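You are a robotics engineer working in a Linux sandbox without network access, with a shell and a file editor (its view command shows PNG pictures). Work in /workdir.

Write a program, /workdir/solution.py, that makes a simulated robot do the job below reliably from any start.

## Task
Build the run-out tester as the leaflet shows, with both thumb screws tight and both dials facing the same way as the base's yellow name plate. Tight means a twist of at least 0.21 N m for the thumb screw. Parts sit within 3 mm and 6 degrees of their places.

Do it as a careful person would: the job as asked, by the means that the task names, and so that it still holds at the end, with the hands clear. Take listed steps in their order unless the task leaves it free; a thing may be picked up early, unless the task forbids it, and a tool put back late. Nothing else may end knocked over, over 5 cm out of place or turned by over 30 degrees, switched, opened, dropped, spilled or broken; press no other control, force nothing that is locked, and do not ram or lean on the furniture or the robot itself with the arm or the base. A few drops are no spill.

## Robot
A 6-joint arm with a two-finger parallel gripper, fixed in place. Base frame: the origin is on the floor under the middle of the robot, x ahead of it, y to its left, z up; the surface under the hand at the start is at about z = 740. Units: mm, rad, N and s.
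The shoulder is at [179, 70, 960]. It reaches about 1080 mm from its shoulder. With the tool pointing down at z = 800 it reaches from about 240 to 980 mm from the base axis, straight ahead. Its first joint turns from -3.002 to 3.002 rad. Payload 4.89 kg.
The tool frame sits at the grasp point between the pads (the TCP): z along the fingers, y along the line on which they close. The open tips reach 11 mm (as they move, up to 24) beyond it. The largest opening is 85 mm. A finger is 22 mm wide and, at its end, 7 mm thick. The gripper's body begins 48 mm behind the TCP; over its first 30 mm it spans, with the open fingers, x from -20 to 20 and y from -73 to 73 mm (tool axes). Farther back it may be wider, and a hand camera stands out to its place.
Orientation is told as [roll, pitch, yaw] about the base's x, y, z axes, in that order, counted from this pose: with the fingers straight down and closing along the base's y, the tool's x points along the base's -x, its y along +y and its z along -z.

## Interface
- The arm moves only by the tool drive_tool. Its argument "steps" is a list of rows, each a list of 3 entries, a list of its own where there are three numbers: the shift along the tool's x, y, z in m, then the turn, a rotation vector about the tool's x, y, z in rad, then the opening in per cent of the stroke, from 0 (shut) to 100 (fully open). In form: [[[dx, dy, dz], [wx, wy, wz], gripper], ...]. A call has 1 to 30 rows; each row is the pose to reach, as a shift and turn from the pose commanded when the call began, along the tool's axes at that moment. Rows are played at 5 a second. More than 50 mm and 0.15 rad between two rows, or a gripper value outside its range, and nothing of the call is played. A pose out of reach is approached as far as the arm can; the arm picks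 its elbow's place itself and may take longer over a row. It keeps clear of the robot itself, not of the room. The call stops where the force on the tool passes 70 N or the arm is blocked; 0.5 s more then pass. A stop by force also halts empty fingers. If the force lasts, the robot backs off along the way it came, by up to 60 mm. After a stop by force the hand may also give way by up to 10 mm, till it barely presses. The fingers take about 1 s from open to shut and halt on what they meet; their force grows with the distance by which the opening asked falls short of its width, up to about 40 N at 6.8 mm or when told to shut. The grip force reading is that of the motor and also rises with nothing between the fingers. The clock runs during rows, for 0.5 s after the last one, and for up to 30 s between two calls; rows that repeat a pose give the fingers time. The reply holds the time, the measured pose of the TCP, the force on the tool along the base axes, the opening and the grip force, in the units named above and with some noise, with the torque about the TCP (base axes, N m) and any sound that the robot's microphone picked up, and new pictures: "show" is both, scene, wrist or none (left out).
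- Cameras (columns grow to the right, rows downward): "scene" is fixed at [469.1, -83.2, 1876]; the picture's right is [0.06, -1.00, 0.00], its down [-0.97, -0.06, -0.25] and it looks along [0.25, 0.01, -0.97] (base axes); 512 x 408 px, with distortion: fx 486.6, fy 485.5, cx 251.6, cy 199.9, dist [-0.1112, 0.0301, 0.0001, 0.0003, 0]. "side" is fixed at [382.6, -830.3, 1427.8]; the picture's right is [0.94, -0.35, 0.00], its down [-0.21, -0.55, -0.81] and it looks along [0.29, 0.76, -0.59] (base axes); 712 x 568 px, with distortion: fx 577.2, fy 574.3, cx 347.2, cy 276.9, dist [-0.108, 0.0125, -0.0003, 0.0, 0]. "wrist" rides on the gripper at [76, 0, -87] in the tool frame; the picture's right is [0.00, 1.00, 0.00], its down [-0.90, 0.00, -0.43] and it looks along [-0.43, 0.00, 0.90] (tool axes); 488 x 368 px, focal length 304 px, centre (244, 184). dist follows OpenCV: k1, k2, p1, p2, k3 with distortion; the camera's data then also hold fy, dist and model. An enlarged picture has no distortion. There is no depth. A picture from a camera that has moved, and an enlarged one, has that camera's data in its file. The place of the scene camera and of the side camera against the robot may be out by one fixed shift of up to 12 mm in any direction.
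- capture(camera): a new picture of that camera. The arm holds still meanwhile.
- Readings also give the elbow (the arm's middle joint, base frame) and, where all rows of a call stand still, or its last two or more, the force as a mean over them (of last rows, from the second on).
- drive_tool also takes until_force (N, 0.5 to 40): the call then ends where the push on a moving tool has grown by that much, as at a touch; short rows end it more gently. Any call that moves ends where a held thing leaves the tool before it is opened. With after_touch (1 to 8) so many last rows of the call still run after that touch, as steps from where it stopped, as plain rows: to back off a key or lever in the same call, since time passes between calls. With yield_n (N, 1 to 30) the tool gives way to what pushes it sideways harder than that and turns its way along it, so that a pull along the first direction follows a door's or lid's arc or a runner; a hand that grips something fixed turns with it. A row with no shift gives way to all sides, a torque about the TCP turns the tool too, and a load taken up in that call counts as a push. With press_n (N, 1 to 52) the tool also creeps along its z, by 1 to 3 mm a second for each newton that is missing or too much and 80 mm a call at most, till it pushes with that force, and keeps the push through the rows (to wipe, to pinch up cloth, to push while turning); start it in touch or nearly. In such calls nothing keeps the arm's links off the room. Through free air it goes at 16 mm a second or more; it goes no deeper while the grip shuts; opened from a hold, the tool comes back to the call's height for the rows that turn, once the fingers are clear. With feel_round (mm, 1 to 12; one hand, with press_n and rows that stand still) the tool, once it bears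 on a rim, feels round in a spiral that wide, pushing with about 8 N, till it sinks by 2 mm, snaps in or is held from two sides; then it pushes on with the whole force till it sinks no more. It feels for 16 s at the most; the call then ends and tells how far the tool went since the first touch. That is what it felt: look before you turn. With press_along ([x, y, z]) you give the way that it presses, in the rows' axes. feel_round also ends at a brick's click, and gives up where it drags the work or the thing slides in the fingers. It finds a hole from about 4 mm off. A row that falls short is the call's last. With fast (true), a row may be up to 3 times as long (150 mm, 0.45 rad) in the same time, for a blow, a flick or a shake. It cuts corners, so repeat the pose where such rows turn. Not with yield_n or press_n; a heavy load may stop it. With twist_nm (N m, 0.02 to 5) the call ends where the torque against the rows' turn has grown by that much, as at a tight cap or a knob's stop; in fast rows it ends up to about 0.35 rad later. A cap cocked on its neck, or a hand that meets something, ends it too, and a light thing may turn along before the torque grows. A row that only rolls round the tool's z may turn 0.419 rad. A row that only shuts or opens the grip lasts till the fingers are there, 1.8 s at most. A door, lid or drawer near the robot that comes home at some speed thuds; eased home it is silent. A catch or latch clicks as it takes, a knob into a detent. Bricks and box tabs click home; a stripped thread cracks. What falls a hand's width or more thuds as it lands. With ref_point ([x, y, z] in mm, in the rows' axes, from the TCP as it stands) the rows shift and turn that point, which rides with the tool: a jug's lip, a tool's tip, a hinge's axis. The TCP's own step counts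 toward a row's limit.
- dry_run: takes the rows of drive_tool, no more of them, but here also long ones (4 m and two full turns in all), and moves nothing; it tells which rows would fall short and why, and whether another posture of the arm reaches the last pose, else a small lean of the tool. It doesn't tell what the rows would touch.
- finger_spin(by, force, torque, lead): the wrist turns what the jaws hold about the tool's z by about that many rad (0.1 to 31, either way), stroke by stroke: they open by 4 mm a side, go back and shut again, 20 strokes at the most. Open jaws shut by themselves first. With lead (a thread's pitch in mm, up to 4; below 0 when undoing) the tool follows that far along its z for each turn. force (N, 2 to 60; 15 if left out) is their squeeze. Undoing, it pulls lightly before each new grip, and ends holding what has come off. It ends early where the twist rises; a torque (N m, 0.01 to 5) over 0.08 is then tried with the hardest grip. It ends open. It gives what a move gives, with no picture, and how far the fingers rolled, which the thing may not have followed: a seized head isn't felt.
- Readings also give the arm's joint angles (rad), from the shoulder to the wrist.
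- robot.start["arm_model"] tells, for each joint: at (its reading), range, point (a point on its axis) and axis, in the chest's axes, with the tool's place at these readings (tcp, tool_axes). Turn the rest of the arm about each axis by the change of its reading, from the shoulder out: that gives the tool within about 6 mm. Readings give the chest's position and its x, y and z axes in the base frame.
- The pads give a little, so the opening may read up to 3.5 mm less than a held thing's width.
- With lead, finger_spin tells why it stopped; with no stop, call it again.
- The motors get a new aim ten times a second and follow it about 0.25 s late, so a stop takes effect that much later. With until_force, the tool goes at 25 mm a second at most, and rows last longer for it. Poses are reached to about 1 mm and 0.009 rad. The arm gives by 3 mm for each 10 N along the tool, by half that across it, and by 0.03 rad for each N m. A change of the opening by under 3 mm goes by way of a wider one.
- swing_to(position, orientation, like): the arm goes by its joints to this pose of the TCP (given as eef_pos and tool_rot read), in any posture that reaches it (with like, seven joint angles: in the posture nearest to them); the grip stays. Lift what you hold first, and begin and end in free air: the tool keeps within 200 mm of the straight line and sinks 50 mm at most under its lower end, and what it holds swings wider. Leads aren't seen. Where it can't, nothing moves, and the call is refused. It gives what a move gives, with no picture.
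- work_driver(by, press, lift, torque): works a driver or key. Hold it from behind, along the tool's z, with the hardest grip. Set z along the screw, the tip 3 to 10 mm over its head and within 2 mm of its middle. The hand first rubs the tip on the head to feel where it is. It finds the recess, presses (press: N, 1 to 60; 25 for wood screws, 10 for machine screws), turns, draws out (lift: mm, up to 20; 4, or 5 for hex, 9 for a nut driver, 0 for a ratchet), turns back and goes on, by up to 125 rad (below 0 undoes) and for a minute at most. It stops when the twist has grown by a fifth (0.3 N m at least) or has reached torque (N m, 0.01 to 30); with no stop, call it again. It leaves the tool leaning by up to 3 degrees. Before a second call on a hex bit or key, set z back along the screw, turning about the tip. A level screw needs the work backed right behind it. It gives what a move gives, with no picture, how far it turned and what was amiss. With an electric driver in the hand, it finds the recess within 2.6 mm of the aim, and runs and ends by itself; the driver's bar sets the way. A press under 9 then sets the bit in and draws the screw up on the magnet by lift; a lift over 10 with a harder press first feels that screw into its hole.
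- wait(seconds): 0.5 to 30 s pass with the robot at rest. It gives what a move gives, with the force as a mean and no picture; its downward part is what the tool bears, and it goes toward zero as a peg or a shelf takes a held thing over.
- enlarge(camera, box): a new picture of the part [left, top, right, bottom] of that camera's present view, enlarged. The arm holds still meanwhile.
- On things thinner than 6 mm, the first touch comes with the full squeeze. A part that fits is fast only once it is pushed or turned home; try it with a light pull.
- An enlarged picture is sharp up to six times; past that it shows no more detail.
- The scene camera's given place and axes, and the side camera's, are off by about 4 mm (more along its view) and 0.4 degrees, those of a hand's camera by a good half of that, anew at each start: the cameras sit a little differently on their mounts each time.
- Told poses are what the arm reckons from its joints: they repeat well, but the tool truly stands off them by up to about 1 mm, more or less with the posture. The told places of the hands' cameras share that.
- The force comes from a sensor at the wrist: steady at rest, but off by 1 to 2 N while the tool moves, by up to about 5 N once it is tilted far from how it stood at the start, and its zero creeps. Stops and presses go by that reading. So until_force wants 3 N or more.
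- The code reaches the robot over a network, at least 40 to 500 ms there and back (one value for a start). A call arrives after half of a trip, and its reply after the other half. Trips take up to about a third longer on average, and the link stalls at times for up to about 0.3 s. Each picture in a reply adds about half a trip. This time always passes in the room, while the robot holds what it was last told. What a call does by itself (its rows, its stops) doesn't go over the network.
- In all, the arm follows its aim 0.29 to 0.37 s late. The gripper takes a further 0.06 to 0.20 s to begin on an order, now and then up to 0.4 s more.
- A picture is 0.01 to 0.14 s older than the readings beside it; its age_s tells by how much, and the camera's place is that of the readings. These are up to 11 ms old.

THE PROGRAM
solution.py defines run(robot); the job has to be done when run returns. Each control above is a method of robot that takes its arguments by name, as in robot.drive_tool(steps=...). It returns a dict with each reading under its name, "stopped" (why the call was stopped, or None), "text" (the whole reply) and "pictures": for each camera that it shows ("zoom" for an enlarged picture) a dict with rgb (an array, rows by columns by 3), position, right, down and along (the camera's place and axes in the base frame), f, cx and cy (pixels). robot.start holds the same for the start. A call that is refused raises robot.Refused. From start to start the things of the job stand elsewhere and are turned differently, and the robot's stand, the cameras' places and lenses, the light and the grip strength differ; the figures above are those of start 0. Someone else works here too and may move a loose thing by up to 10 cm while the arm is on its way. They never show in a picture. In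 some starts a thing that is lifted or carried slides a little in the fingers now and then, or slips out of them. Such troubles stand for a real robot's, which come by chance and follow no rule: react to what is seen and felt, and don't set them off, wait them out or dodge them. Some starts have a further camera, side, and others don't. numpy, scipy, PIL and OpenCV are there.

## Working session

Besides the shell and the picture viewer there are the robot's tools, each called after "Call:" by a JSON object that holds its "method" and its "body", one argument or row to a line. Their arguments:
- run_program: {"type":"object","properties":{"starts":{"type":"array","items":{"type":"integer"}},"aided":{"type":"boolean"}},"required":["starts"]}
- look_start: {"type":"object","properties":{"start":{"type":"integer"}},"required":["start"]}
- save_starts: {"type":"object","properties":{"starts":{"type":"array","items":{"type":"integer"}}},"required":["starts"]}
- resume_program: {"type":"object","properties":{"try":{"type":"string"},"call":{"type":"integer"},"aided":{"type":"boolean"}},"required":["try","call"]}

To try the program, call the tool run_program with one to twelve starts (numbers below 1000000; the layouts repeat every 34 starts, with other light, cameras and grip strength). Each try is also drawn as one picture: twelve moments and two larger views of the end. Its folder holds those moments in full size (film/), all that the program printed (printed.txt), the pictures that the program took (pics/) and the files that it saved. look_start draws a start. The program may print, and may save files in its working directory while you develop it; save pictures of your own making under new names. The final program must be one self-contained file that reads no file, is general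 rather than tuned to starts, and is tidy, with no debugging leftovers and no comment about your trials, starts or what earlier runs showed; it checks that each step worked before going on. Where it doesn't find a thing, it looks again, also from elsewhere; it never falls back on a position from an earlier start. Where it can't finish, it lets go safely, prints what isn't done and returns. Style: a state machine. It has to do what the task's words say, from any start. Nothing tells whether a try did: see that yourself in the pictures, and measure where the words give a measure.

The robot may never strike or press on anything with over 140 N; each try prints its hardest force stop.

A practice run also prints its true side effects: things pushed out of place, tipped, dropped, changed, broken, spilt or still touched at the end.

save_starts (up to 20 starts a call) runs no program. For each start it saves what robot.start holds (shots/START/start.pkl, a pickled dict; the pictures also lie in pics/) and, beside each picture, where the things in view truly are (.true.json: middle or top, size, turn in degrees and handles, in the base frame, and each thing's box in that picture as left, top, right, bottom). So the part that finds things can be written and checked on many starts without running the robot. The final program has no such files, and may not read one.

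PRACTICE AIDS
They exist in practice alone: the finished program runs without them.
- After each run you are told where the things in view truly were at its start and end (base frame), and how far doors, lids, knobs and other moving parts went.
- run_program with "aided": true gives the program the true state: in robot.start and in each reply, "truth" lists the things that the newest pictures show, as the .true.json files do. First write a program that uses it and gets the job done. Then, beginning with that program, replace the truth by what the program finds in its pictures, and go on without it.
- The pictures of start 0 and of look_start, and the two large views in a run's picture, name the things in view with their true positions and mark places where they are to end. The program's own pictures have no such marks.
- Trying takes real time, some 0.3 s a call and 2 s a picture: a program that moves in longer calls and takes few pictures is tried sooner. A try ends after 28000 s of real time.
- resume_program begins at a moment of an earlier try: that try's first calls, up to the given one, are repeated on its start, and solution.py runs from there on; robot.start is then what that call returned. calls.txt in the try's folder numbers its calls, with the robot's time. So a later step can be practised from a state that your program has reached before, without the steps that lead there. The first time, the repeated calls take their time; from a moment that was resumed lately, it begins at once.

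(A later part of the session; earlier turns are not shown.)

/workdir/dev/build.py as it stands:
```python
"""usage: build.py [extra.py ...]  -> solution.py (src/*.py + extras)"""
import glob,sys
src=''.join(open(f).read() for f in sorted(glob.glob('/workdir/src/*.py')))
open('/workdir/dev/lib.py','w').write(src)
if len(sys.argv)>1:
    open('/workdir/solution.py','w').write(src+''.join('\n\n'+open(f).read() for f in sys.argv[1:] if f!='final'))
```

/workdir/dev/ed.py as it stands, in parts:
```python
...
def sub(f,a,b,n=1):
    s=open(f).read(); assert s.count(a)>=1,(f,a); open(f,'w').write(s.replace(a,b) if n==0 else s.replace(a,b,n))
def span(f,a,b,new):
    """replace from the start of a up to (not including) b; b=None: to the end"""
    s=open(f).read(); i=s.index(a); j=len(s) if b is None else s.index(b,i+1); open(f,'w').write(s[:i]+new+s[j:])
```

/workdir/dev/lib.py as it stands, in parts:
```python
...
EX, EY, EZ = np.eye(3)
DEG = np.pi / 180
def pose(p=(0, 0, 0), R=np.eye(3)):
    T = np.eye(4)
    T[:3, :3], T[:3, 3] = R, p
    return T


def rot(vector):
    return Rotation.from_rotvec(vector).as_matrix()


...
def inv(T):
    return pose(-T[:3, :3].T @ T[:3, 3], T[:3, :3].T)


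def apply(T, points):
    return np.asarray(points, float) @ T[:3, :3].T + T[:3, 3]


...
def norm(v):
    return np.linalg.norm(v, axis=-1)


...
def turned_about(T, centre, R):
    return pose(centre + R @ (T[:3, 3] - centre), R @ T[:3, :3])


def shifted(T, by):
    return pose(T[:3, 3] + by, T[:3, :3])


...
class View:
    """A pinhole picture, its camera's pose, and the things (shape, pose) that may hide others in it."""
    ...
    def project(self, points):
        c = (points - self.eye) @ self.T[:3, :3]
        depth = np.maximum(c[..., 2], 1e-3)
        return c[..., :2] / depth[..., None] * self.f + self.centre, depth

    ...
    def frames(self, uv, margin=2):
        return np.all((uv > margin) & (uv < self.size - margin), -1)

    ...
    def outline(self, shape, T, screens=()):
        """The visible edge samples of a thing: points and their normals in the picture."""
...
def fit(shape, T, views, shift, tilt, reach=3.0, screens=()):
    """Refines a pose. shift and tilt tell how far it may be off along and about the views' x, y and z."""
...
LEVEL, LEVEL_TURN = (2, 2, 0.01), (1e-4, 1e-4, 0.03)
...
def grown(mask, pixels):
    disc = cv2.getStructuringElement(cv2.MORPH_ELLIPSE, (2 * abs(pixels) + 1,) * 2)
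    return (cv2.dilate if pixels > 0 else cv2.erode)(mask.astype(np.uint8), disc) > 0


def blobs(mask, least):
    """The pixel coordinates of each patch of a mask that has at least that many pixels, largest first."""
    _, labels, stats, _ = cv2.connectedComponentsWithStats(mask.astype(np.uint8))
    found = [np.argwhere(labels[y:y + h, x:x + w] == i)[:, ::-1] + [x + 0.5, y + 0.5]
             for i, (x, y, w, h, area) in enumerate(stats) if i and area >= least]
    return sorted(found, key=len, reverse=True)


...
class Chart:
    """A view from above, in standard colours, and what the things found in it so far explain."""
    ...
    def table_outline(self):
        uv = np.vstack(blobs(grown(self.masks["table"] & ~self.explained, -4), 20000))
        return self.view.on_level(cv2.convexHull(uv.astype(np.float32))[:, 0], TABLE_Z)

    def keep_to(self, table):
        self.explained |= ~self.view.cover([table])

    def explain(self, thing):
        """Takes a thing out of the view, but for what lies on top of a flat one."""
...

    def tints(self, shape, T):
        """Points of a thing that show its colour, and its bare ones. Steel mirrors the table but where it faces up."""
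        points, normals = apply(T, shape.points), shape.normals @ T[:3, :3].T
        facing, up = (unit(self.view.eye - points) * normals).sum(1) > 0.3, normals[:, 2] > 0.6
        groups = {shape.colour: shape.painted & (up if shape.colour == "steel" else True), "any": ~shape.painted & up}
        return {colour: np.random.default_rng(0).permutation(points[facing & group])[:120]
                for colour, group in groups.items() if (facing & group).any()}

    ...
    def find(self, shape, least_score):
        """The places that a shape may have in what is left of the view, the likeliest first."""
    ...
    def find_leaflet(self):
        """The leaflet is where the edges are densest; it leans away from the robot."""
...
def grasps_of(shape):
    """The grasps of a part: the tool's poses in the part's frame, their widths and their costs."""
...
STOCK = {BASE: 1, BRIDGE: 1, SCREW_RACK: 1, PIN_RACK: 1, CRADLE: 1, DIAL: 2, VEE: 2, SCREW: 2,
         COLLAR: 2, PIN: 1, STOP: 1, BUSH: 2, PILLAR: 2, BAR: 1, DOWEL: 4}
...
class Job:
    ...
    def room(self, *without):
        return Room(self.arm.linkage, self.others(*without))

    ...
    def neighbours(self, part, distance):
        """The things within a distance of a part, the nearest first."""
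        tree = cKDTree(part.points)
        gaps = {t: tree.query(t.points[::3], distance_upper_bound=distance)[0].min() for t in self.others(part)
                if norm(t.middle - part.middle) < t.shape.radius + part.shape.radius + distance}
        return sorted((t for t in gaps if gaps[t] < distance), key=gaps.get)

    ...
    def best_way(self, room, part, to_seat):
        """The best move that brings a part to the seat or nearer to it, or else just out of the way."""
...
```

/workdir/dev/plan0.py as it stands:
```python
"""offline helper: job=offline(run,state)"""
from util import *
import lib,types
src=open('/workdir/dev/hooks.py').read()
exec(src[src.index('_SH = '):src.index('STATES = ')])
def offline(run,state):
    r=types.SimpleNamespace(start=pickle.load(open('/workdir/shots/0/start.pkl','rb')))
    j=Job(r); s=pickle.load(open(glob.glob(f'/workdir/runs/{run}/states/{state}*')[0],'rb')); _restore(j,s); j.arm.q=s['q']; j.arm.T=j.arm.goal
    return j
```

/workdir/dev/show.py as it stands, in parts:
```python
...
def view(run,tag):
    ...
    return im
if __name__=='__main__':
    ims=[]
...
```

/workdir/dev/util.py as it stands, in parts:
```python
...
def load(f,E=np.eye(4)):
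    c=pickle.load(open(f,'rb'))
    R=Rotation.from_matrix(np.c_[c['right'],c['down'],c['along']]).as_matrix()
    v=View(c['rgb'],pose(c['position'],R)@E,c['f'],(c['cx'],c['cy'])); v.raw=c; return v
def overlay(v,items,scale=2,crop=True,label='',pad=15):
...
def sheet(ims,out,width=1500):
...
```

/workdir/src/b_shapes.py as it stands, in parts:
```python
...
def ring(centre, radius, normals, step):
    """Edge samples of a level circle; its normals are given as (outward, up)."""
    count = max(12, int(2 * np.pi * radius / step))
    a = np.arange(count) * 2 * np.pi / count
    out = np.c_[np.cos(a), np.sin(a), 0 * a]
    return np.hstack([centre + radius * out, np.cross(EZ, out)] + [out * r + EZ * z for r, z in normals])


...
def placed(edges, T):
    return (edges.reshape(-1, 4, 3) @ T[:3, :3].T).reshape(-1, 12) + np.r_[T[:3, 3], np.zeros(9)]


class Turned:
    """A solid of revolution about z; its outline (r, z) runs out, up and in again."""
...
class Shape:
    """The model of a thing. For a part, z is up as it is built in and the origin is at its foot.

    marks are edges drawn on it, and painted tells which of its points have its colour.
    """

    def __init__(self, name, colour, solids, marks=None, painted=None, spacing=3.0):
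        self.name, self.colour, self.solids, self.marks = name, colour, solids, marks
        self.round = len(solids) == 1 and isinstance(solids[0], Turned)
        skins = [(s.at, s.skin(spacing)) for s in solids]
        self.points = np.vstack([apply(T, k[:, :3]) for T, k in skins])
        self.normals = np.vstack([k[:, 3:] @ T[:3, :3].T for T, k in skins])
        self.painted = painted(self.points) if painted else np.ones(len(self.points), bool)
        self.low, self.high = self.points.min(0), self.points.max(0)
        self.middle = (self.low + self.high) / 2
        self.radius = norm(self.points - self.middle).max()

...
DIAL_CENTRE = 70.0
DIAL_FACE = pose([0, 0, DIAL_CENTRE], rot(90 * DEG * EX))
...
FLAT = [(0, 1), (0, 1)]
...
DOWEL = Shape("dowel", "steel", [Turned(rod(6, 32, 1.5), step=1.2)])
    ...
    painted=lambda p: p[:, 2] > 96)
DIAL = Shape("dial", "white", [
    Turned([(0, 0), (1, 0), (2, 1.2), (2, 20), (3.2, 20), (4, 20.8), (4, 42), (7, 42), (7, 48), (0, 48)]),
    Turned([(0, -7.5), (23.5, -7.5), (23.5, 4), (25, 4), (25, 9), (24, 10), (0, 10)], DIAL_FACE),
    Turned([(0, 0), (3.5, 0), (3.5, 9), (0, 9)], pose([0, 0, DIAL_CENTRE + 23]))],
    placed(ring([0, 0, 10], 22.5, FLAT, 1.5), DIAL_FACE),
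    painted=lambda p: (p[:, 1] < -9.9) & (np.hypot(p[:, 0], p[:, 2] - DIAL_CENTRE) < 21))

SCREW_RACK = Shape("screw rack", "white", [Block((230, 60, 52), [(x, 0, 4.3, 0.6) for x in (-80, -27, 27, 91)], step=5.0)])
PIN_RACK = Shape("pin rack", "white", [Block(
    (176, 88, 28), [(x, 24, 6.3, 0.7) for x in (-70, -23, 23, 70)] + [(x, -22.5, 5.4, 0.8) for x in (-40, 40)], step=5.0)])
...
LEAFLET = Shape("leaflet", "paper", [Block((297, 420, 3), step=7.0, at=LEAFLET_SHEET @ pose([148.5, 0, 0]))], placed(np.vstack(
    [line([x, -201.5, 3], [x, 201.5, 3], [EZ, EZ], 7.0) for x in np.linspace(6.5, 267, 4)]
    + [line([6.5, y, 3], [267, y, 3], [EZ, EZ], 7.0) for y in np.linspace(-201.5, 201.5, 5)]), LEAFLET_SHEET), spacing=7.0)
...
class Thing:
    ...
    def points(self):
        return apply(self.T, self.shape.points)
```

View /tmp/a.png

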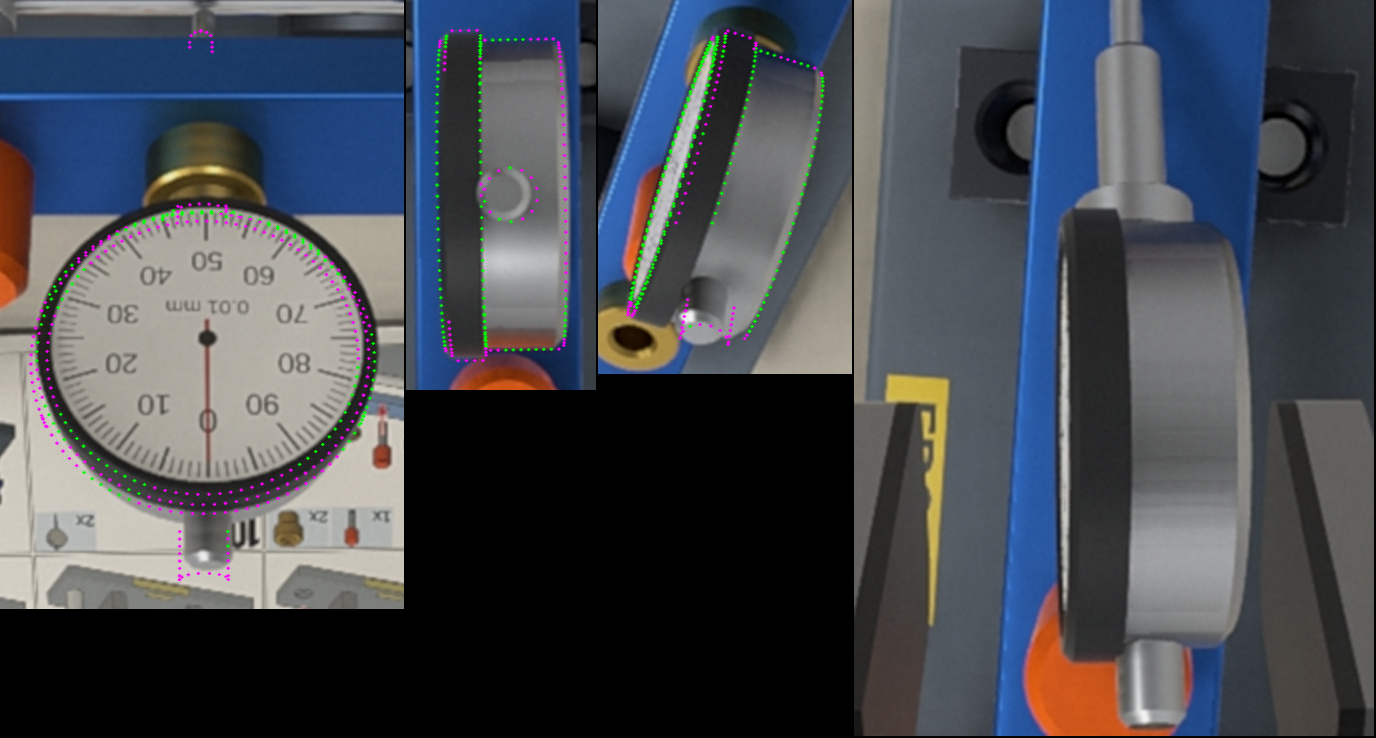

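```bash
cd /workdir/dev && cat > t8.py <<'E'
from dims import *
run='012_start3'
fits=pickle.load(open(f'/workdir/runs/{run}/fits.pkl','rb'))
def last(tag,name='dial'): return [T for n,T,s,views,who in fits if n==name and views[-1][0]=='p%03d'%tag][-1]
def mk(yo,th=17.5,cz=70):
    F=pose([0,yo,cz],rot(90*DEG*EX)); b=10-th
    return Shape("dial","white",[Turned([(0,0),(1,0),(2,1.2),(2,20),(3.2,20),(4,20.8),(4,42),(7,42),(7,48),(0,48)]),
      Turned([(0,b),(22.7,b),(23.5,b+.8),(23.5,4),(25,4),(25,9),(24,10),(0,10)],F),Turned([(0,0),(3.5,0),(3.5,8),(2.5,9),(0,9)],pose([0,0,cz+23]))],placed(ring([0,0,10],22.5,FLAT,1.5),F))
v=view(run,'p049')
# find pose in p049: rotate about tool y
T0=last(48); held=v.d['tool']@T0
S=mk(1.0); best=None
c=apply(last(49),[0,0,70])
for a in range(-90,91,10):
  for dz in (-12,-6,0,6):
    for dx in (-12,-6,0,6,12):
      T=shifted(turned_about(last(49),c,rot(a*DEG*last(49)[:3,1])),dz*EZ+dx*last(49)[:3,0])
      if a%20==0 and abs(a)>15:
        f=fit(S,T,[v],5,.1,4.0)
        if best is None or f.score*min(1,f.samples/150)>best.score*min(1,best.samples/150): best=f
print(best.score,best.samples,best.T[:3,2])
for yo in (0,.5,1,1.5,2,2.5):
    r=[]
    for tags in ((40,38,39),(54,52,53),(57,56),(44,45,46)):
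        vs=[view(run,'p%03d'%t) for t in tags]; r.append(fit(mk(yo),shifted(last(tags[0]),-yo*last(tags[0])[:3,1]),vs,2,.03,1.5).score)
    print(yo,'%.3f'%fit(mk(yo),best.T,[v],3,.05,1.5).score,np.round(r,3))
ims=[overlay(v,[(mk(y),fit(mk(y),best.T,[v],3,.05,1.5).T)],2.4,True) for y in (0,1,2)]
sheet(ims,'/tmp/a.png',1900)
E
python3 t8.py
```

```text
0.549818982950221 278 [ 0.12 -0.85  0.47]
0 0.506 [0.57 0.53 0.59 0.54]
0.5 0.508 [0.58 0.54 0.59 0.55]
1 0.534 [0.58 0.54 0.59 0.57]
1.5 0.546 [0.58 0.54 0.59 0.55]
2 0.487 [0.57 0.54 0.58 0.54]
2.5 0.474 [0.57 0.54 0.58 0.53]
```

View /tmp/a.png

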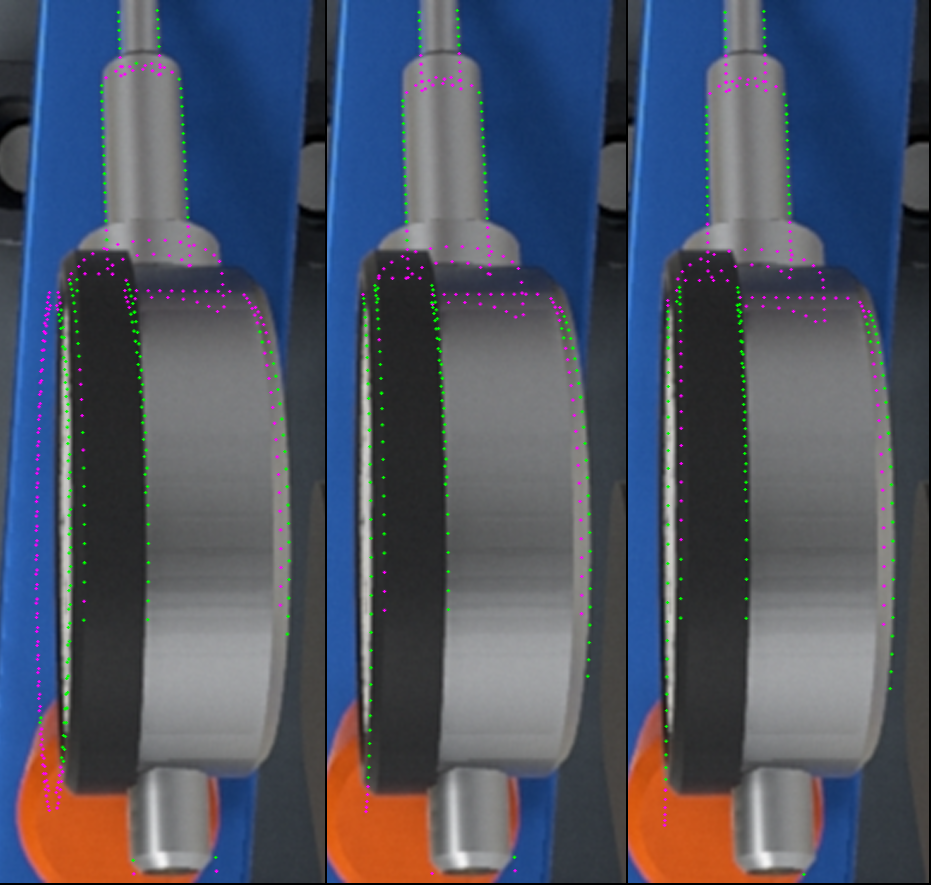

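```bash
cd /workdir/dev && grep -h -o ".\{60\}leant.\{120\}" ../runs/*/log.txt | head -3; cat ed.py; cat > t8.py <<'E'
from plan0 import *
from show import *
j=offline('010_start10','0070_look')
import glob
print(j.part.shape.name,j.part.middle)
rack=[t for t in j.things if t.shape is PIN_RACK][0]
print('local',apply(inv(rack.T),j.part.middle))
tags=[]
for f in sorted(glob.glob('/workdir/runs/010_start10/views/*.pkl')):
    d=pickle.load(open(f,'rb'))
    if d.get('scene'): continue
    w=View(np.zeros((368,488,3),np.uint8),d['T'],d['f'],d['centre'])
    if w.frames(w.project(j.part.middle)[0]) and norm(w.eye-j.part.middle)<260: tags.append(os.path.basename(f)[:-4])
print(tags)
vs=[view('010_start10',t) for t in tags[-4:]]
f=fit(PIN_RACK,rack.T,vs,(3,3,.01),LEVEL_TURN,4.0); print(f.score,f.T[:3,3]-rack.T[:3,3]); rack.T=f.T
f=fit(DOWEL,j.part.T,vs,(3,3,.01),LEVEL_TURN,2.0); print(f.score,f.T[:3,3]-j.part.T[:3,3]); j.part.T=f.T
print('local',apply(inv(rack.T),j.part.middle), [(t.shape.name,t.middle) for t in j.neighbours(j.part,40)])
t=time.time(); m=j.best_way(j.room(j.part),j.part,True); print(m and (m.cost,m.take.cost,m.aside,grasps_of(DOWEL)[0][m.grasp][:3,2:].T),time.time()-t)
sheet([overlay(v,[(PIN_RACK,rack.T),(DOWEL,j.part.T)],1,False) for v in vs[-3:]],'/tmp/a.png')
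E
python3 t8.py
```

```text
); the commanded pose is now the measured one ['the forearm leant on something, up to 71 N', 'hardest press of base, trunk or arm so far: 70 N', 'stops so far: 1', 'stopped in row 10: t
A,B,C,D,E_,F,G,H=['/workdir/'+f for f in('src/a_head.py','src/b_shapes.py','src/c_vision.py','src/d_survey.py','src/e_arm.py','src/f_plan.py','src/g_job.py','dev/hooks.py')]
def sub(f,a,b,n=1):
    s=open(f).read(); assert s.count(a)>=1,(f,a); open(f,'w').write(s.replace(a,b) if n==0 else s.replace(a,b,n))
def span(f,a,b,new):
    """replace from the start of a up to (not including) b; b=None: to the end"""
    s=open(f).read(); i=s.index(a); j=len(s) if b is None else s.index(b,i+1); open(f,'w').write(s[:i]+new+s[j:])
dowel [905.6  317.31 756.  ]
local [-10.86  46.47  16.  ]
['p018', 'p019', 'p021', 'p022', 'p031', 'p032', 'p034', 'p035', 'p037', 'p038', 'p040', 'p041', 'p043', 'p044', 'p046', 'p047', 'p049', 'p050', 'p052', 'p053', 'p055', 'p056', 'p058', 'p059']
0.5536095312299121 [-3.67 -2.62 -0.  ]
0.6624740831144967 [ 0.13 -0.87  0.  ]
local [-11.97  50.49  16.  ] [('pin rack', array([856.57, 299.83, 754.  ]))]
None 4.500663995742798
```

View /tmp/a.png

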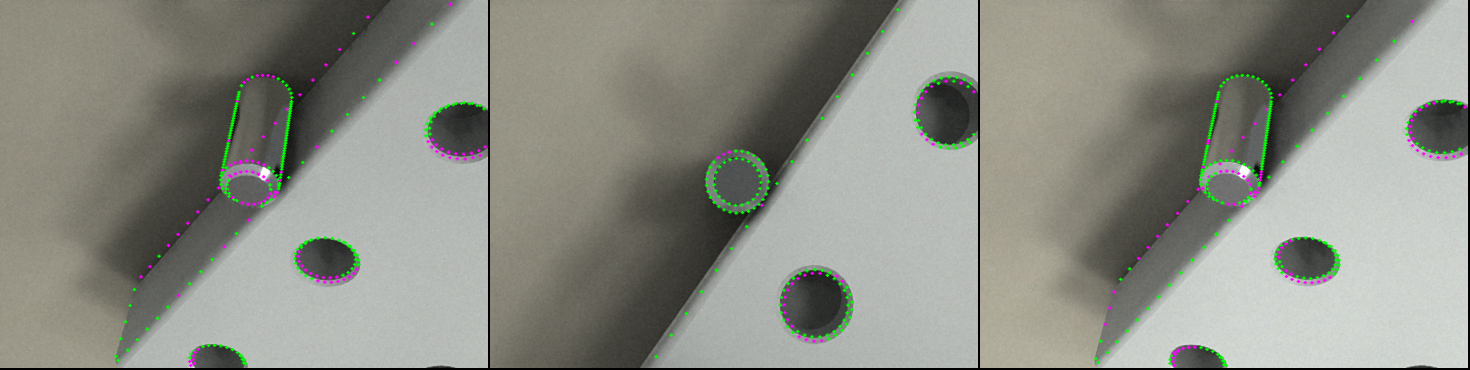

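```bash
cd /workdir/dev && cat t7.py; ls ../runs/005_start18 | head -40 | tr '\n' ' '; ls ../runs | tr '\n' ' '
```

```text
from util import *
COUNTS={BASE:1,BRIDGE:1,SCREW_RACK:1,PIN_RACK:1,CRADLE:1,DIAL:2,VEE:2,SCREW:2,COLLAR:2,PIN:1,STOP:1,BUSH:2,PILLAR:2,BAR:1,DOWEL:4}
def table_outline(view):
    uv=blobs(grown(colour_masks(view.rgb)['table'],-4),1000)[0]
    return view.on_level(cv2.convexHull(uv.astype(np.float32))[:,0],TABLE_Z)
ims=[]
for n in map(int,sys.argv[1:]):
    rgb,T,f,c=pickle.load(open(f'/tmp/mos{n}.pkl','rb')); v=View(rgb.astype(np.float32),T,f,c)
    ch=Chart(v); f=ch.find_leaflet(); ch.explain(Thing(LEAFLET,f.T)); ch.keep_to(ch.table_outline()); print('start',n,f.score,rotvec(f.T[:3,:3])/DEG,f.T[:3,3])
    for shape,k in COUNTS.items():
        t=time.time()
        print(' %s'%shape.name[-7:],end=' ')
        for i in range(k+1):
            if shape is LEAFLET and i: break
            f=ch.find_leaflet() if shape is LEAFLET else ch.find(shape,rest_rotations(shape))
            print('%s%.2f'%('|' if i==k else '',f.score),end=' ')
            if i<k and f.score>0: ch.explain(Thing(shape,f.T))
    print()
    im=np.clip(v.rgb,0,255).astype(np.uint8); im[ch.masks['steel']&~ch.explained]=(0,255,255)
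    for th in ch.things:
        for u,w in v.project(v.outline(th.shape,th.T)[0])[0]: cv2.circle(im,(int(u),int(w)),1,(255,0,255),-1)
    ims.append(cv2.resize(im[:1000,100:1950],None,fx=.8 if len(sys.argv)<4 else .4,fy=.8 if len(sys.argv)<4 else .4,interpolation=cv2.INTER_AREA))
sheet(ims,'/tmp/a.png')
calls.txt film film.png full.pkl full.png log.txt pics printed.txt solution.py t00.pkl t00.png t01.pkl t01.png t02.pkl t02.png t03.pkl t03.png t04.pkl t04.png t05.pkl t05.png t06.pkl t06.png t07.pkl t07.png t08.pkl t08.png t09.pkl t09.png t10.pkl t10.png t11.pkl t11.png t12.pkl t12.png t13.pkl t13.png t14.pkl t14.png t15.pkl 002_start0 003_start0 004_start0 005_start1 005_start18 005_start2 005_start3 005_start6 005_start9 006_start2 007_start2 007_start4 008_start3 009_start0 009_start3 009_start5 009_start8 010_start0 010_start10 010_start3 010_start5 011_start11 012_start3 
```

```bash
cd /workdir/dev && ls /tmp/mos*.pkl; cat > t8.py <<'E'
from util import *
rgb,T,f,c=pickle.load(open('/tmp/mos18.pkl','rb')); v=View(rgb.astype(np.float32),T,f,c)
ch=Chart(v); r=ch.find(SCREW_RACK,0)[0]; print(r.score,r.T[:3,3])
uv=v.project(r.T[:3,3])[0].astype(int); im=np.clip(rgb,0,255).astype(np.uint8)[max(uv[1]-220,0):uv[1]+220,uv[0]-330:uv[0]+330]
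cv2.imwrite('/tmp/a.png',cv2.resize(im,None,fx=1.7,fy=1.7)[...,::-1])
E
python3 t8.py
```

```text
/tmp/mos1.pkl
/tmp/mos18.pkl
/tmp/mos2.pkl
/tmp/mos3.pkl
/tmp/mos6.pkl
/tmp/mos9.pkl
0.34796065 [ 346.57 -400.12  740.  ]
```

View /tmp/a.png

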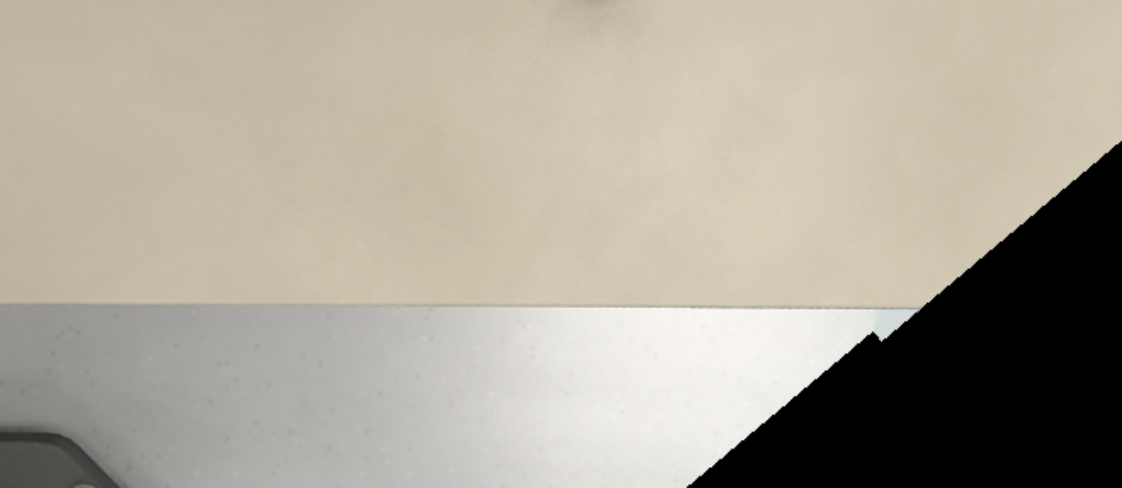

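```bash
cd /workdir/dev && cat > t8.py <<'E'
from util import *
rgb,T,f,c=pickle.load(open('/tmp/mos18.pkl','rb')); v=View(rgb.astype(np.float32),T,f,c)
uv=v.project(np.array([800,-300,740.]))[0].astype(int); im=np.clip(rgb,0,255).astype(np.uint8)[max(uv[1]-260,0):uv[1]+260,uv[0]-400:uv[0]+400]
cv2.imwrite('/tmp/a.png',cv2.resize(im,None,fx=1.4,fy=1.4)[...,::-1])
E
python3 t8.py
```

```text
(no output)
```

View /tmp/a.png

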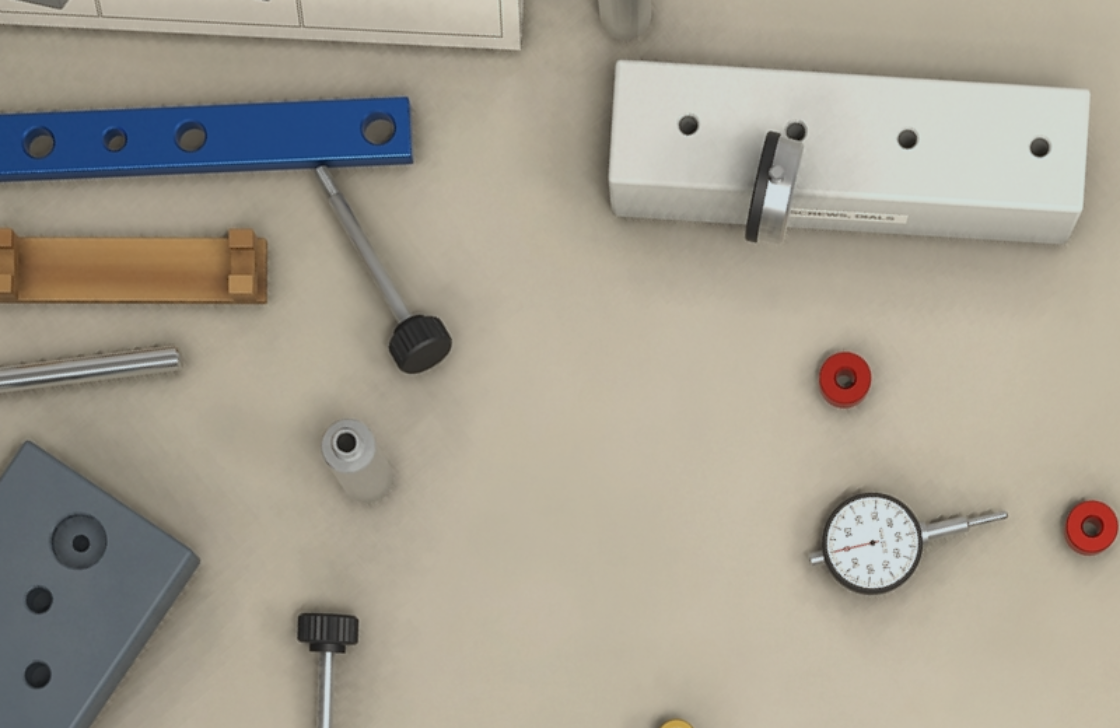

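```bash
cd /workdir/dev && python3 - <<'E'
from ed import *
sub(B,'''    marks are edges drawn on it, and painted tells which of its points have its colour.
    """

    def __init__(self, name, colour, solids, marks=None, painted=None, spacing=3.0):''','''    marks are edges drawn on it. painted tells which of its points have its colour, and trim which others are black.
    """

    def __init__(self, name, colour, solids, marks=None, painted=None, trim=None, spacing=3.0):''')
sub(B,'''        self.low, self.high = self.points.min(0)''','''        self.trim = trim(self.points) if trim else np.zeros(len(self.points), bool)
        self.low, self.high = self.points.min(0)''')
span(B,'DIAL = Shape(','SCREW_RACK =','''DIAL = Shape("dial", "white", [
    Turned([(0, 0), (1, 0), (2, 1.2), (2, 20), (3.2, 20), (4, 20.8), (4, 42), (7, 42), (7, 48), (0, 48)]),
    Turned([(0, -8.6), (22.7, -8.6), (23.5, -7.8), (23.5, 3), (25, 3), (25, 8), (24, 9), (0, 9)], DIAL_FACE),
    Turned([(0, 0), (3.5, 0), (3.5, 8), (2.5, 9), (0, 9)], pose([0, 0, DIAL_CENTRE + 23]))],
    placed(ring([0, 0, 9], 22.6, FLAT, 1.5), DIAL_FACE),
    painted=lambda p: (p[:, 1] < -8.9) & (np.hypot(p[:, 0], p[:, 2] - DIAL_CENTRE) < 21),
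    trim=lambda p: (p[:, 1] < -3.5) & (abs(np.hypot(p[:, 0], p[:, 2] - DIAL_CENTRE) - 24.5) < 1))

''')
sub(D,'''        groups = {shape.colour: shape.painted & (up if shape.colour == "steel" else True), "any": ~shape.painted & up}''',
'''        groups = {"black": shape.trim, shape.colour: shape.painted & (up if shape.colour == "steel" else True),
                  "any": ~shape.painted & ~shape.trim & up}''')
sub(D,'''    def tints(self, shape, T):''','''    def leftovers(self):
        """The patches that are neither table nor a known thing."""
        mask = grown(~self.explained & ~self.masks["table"], 1)
        return blobs(grown(grown(mask, -round(2.8 / self.pixel)), 3), 70 / self.pixel ** 2)

    def tints(self, shape, T):''')
E
python3 build.py; cat > t7.py <<'E'
"""survey on saved maps"""
from show import *
import multiprocessing as mp
def maps():
    m={}
    for f in glob.glob('/tmp/mos*.pkl'): m[int(f[8:-4])]=f
    for f in sorted(glob.glob('/workdir/runs/*/views/p001.pkl')):
        if pickle.load(open(f,'rb')).get('scene'): m[int(f.split('start')[1].split('/')[0])]=f
    return m
def load_map(n):
    f=maps()[n]
    if 'mos' in f: rgb,T,f,c=pickle.load(open(f,'rb')); return View(rgb.astype(np.float32),T,f,c)
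    return view(f.split('/')[3],'p001')
def one(n):
    v=load_map(n); ch=Chart(v); f=ch.find_leaflet(); ch.explain(Thing(LEAFLET,f.T)); ch.keep_to(ch.table_outline()); out='%2d'%n
    for shape,k in STOCK.items():
        out+=' '+shape.name.split()[-1][:4]
        for i in range(k):
            f=(ch.find(shape,0.1)+[None])[0]; out+=' %02d'%(100*f.score if f else 0)
            if f and f.score>LEAST: ch.explain(Thing(shape,f.T))
    im=np.clip(v.rgb,0,255).astype(np.uint8); L=ch.leftovers()
    for uv in L: cv2.rectangle(im,tuple(uv.min(0).astype(int)-6),tuple(uv.max(0).astype(int)+6),(255,0,0),3)
    out+=' L '+str([int(len(uv)*ch.pixel**2) for uv in L])
    for th in ch.things:
        for u,w in v.project(v.outline(th.shape,th.T)[0])[0]: cv2.circle(im,(int(u),int(w)),1,(0,255,0),-1)
    cv2.putText(im,str(n),(150,80),0,3,(255,0,0),6)
    return out,im[:1050,100:1950]
LEAST=float(os.environ.get('LEAST',0.28))
if __name__=='__main__':
    ns=list(map(int,sys.argv[1:])) or sorted(maps())
    R=mp.Pool(2).map(one,ns); k=.8 if len(ns)<3 else .4 if len(ns)<7 else .27
    print('\n'.join(r[0] for r in R)); sheet([cv2.resize(r[1],None,fx=k,fy=k,interpolation=cv2.INTER_AREA) for r in R],'/tmp/a.png',1510)
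E
time python3 t7.py
```

```text
 0 base 74 brid 75 rack 40 rack 75 crad 69 dial 69 66 bloc 76 72 scre 54 54 coll 72 71 pin 64 stop 62 bush 74 72 pill 73 66 bar 70 dowe 59 48 47 46 L []
 1 base 76 brid 74 rack 40 rack 65 crad 74 dial 63 53 bloc 66 65 scre 63 62 coll 73 34 pin 62 stop 76 bush 72 69 pill 74 68 bar 73 dowe 48 47 43 43 L []
 2 base 77 brid 76 rack 49 rack 62 crad 70 dial 64 64 bloc 76 76 scre 58 56 coll 72 72 pin 64 stop 50 bush 68 68 pill 69 67 bar 67 dowe 57 56 52 44 L []
 3 base 75 brid 79 rack 74 rack 72 crad 75 dial 63 61 bloc 65 61 scre 63 57 coll 73 72 pin 66 stop 74 bush 71 00 pill 74 60 bar 74 dowe 54 47 47 42 L [427, 313]
 5 base 71 brid 73 rack 39 rack 74 crad 70 dial 63 54 bloc 65 60 scre 59 58 coll 74 28 pin 64 stop 65 bush 68 68 pill 64 61 bar 57 dowe 52 51 45 39 L []
 6 base 70 brid 44 rack 35 rack 58 crad 68 dial 63 62 bloc 72 69 scre 58 58 coll 72 71 pin 63 stop 74 bush 71 68 pill 62 62 bar 52 dowe 53 50 44 41 L [342, 87, 83]
 8 base 74 brid 75 rack 41 rack 63 crad 72 dial 63 61 bloc 75 68 scre 66 49 coll 70 68 pin 66 stop 70 bush 72 70 pill 77 76 bar 64 dowe 64 51 50 48 L []
 9 base 70 brid 77 rack 70 rack 75 crad 51 dial 61 53 bloc 65 63 scre 58 55 coll 71 69 pin 64 stop 73 bush 65 62 pill 76 73 bar 70 dowe 47 45 44 35 L [178]
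10 base 74 brid 75 rack 39 rack 60 crad 68 dial 66 62 bloc 78 70 scre 59 59 coll 74 71 pin 62 stop 51 bush 68 26 pill 67 64 bar 70 dowe 46 46 45 38 L [439, 366]
11 base 74 brid 79 rack 52 rack 71 crad 68 dial 63 57 bloc 75 64 scre 70 60 coll 73 71 pin 68 stop 67 bush 71 67 pill 71 68 bar 70 dowe 55 50 48 47 L []
18 base 66 brid 69 rack 34 rack 39 crad 69 dial 64 00 bloc 66 65 scre 54 42 coll 71 68 pin 63 stop 59 bush 77 70 pill 62 59 bar 59 dowe 46 43 43 40 L [717, 594, 140]
real	3m3.364s
user	5m33.796s
sys	0m4.331s
```

View /tmp/a.png

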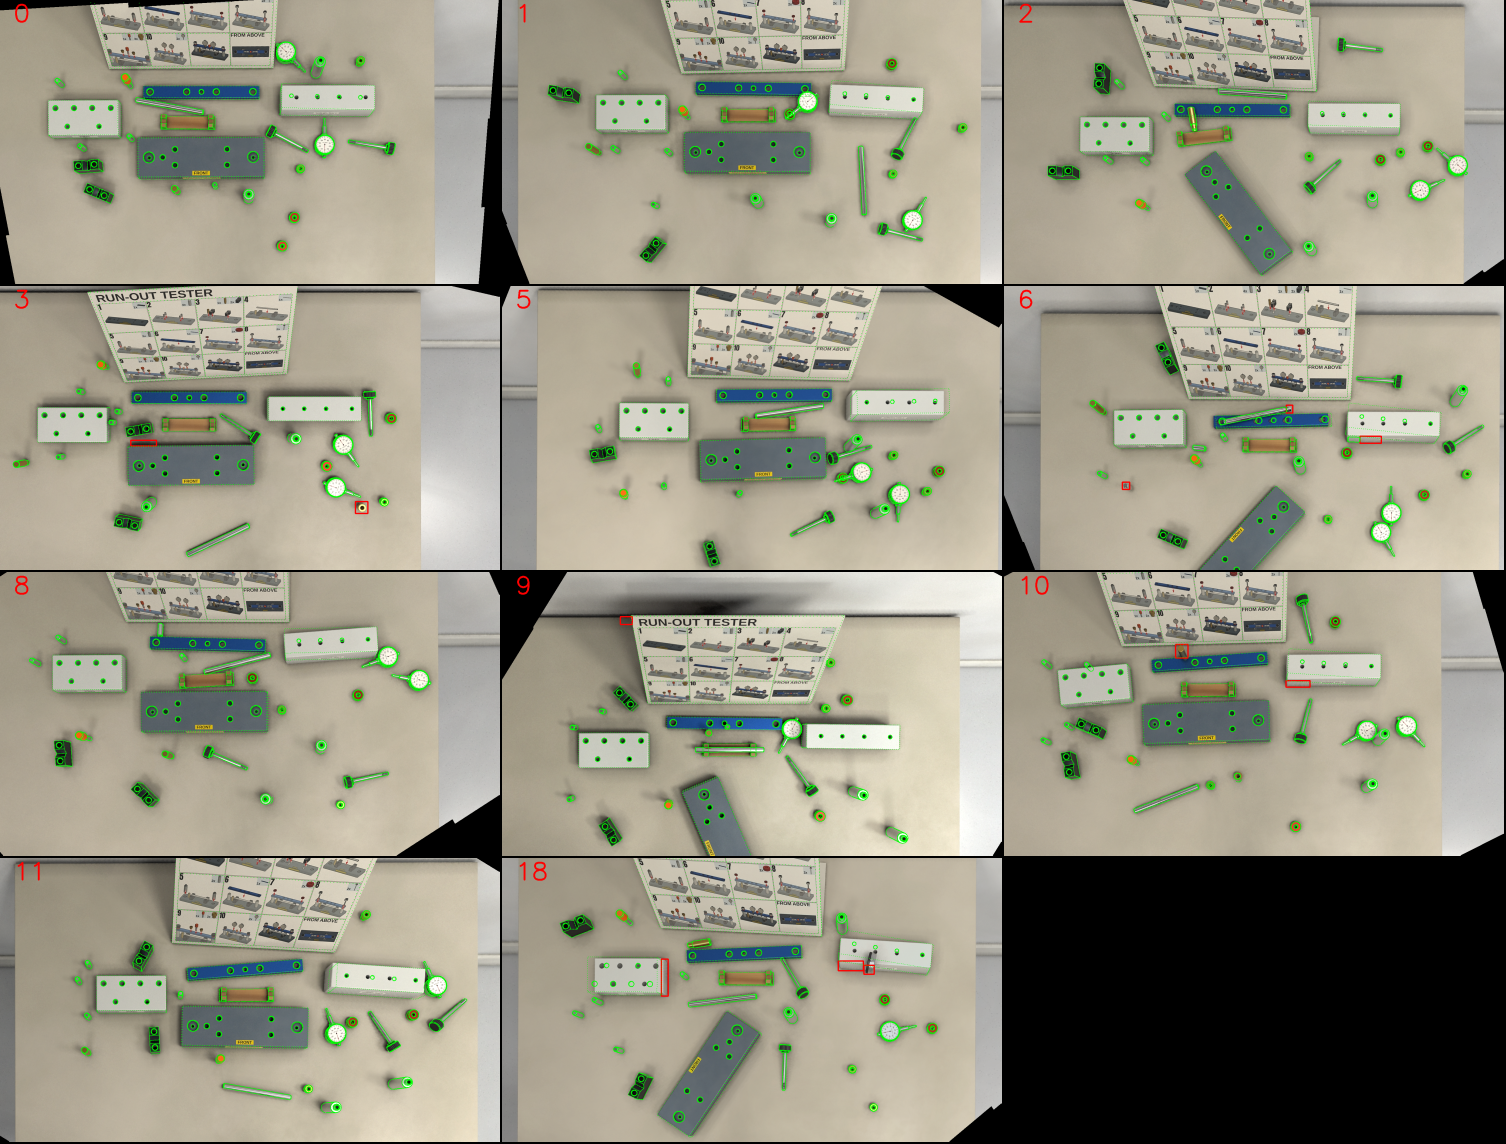

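```bash
cd /workdir/dev && cat > t8.py <<'E'
from t7 import *
for f in sorted(glob.glob('/workdir/runs/0*/states')):
    s=pickle.load(open(sorted(glob.glob(f+'/*'))[0],'rb')); b=s['things'][s['base']]['T']; print(f.split('/')[3],b[:3,3],s['arm']['mount'][:3,3])
v=load_map(3); ch=Chart(v); uv=v.project(np.array([601,-433,760.]))[0].astype(int)
a=np.s_[uv[1]-40:uv[1]+40,uv[0]-40:uv[0]+40]
im=np.clip(v.rgb[a],0,255).astype(np.uint8); ims=[im]+[np.dstack([ch.masks[c][a]*255]*3).astype(np.uint8) for c in ('brass','table','white')]
hsv=cv2.cvtColor(v.rgb[a],cv2.COLOR_RGB2HSV); print(hsv[40,22:60:3].round(2).tolist())
sheet([cv2.resize(i,None,fx=4,fy=4) for i in ims],'/tmp/a.png')
E
python3 t8.py
```

```text
008_start3 [695.43  58.3  740.29] [ 76.18  -0.48 -86.91]
009_start0 [747.78  15.25 740.71] [ 73.27  -0.42 -86.72]
009_start3 [695.42  58.18 740.38] [ 76.78  -0.82 -86.84]
009_start5 [ 702.59 -117.61  737.94] [ 77.1   -0.99 -86.91]
009_start8 [797.27  13.72 740.  ] [ 80.19   1.68 -86.74]
010_start0 [747.73  15.27 740.8 ] [ 73.19  -0.05 -86.8 ]
010_start10 [760.33  17.85 741.34] [ 73.89  -0.81 -86.76]
010_start3 [695.39  58.22 740.42] [ 76.74  -0.5  -86.79]
010_start5 [ 702.7  -117.38  738.08] [ 77.    -0.96 -86.82]Traceback (most recent call last):
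  File "/workdir/dev/t8.py", line 3, in <module>
    s=pickle.load(open(sorted(glob.glob(f+'/*'))[0],'rb')); b=s['things'][s['base']]['T']; print(f.split('/')[3],b[:3,3],s['arm']['mount'][:3,3])
                       ~~~~~~~~~~~~~~~~~~~~~~~~~^^^
IndexError: list index out of range
```

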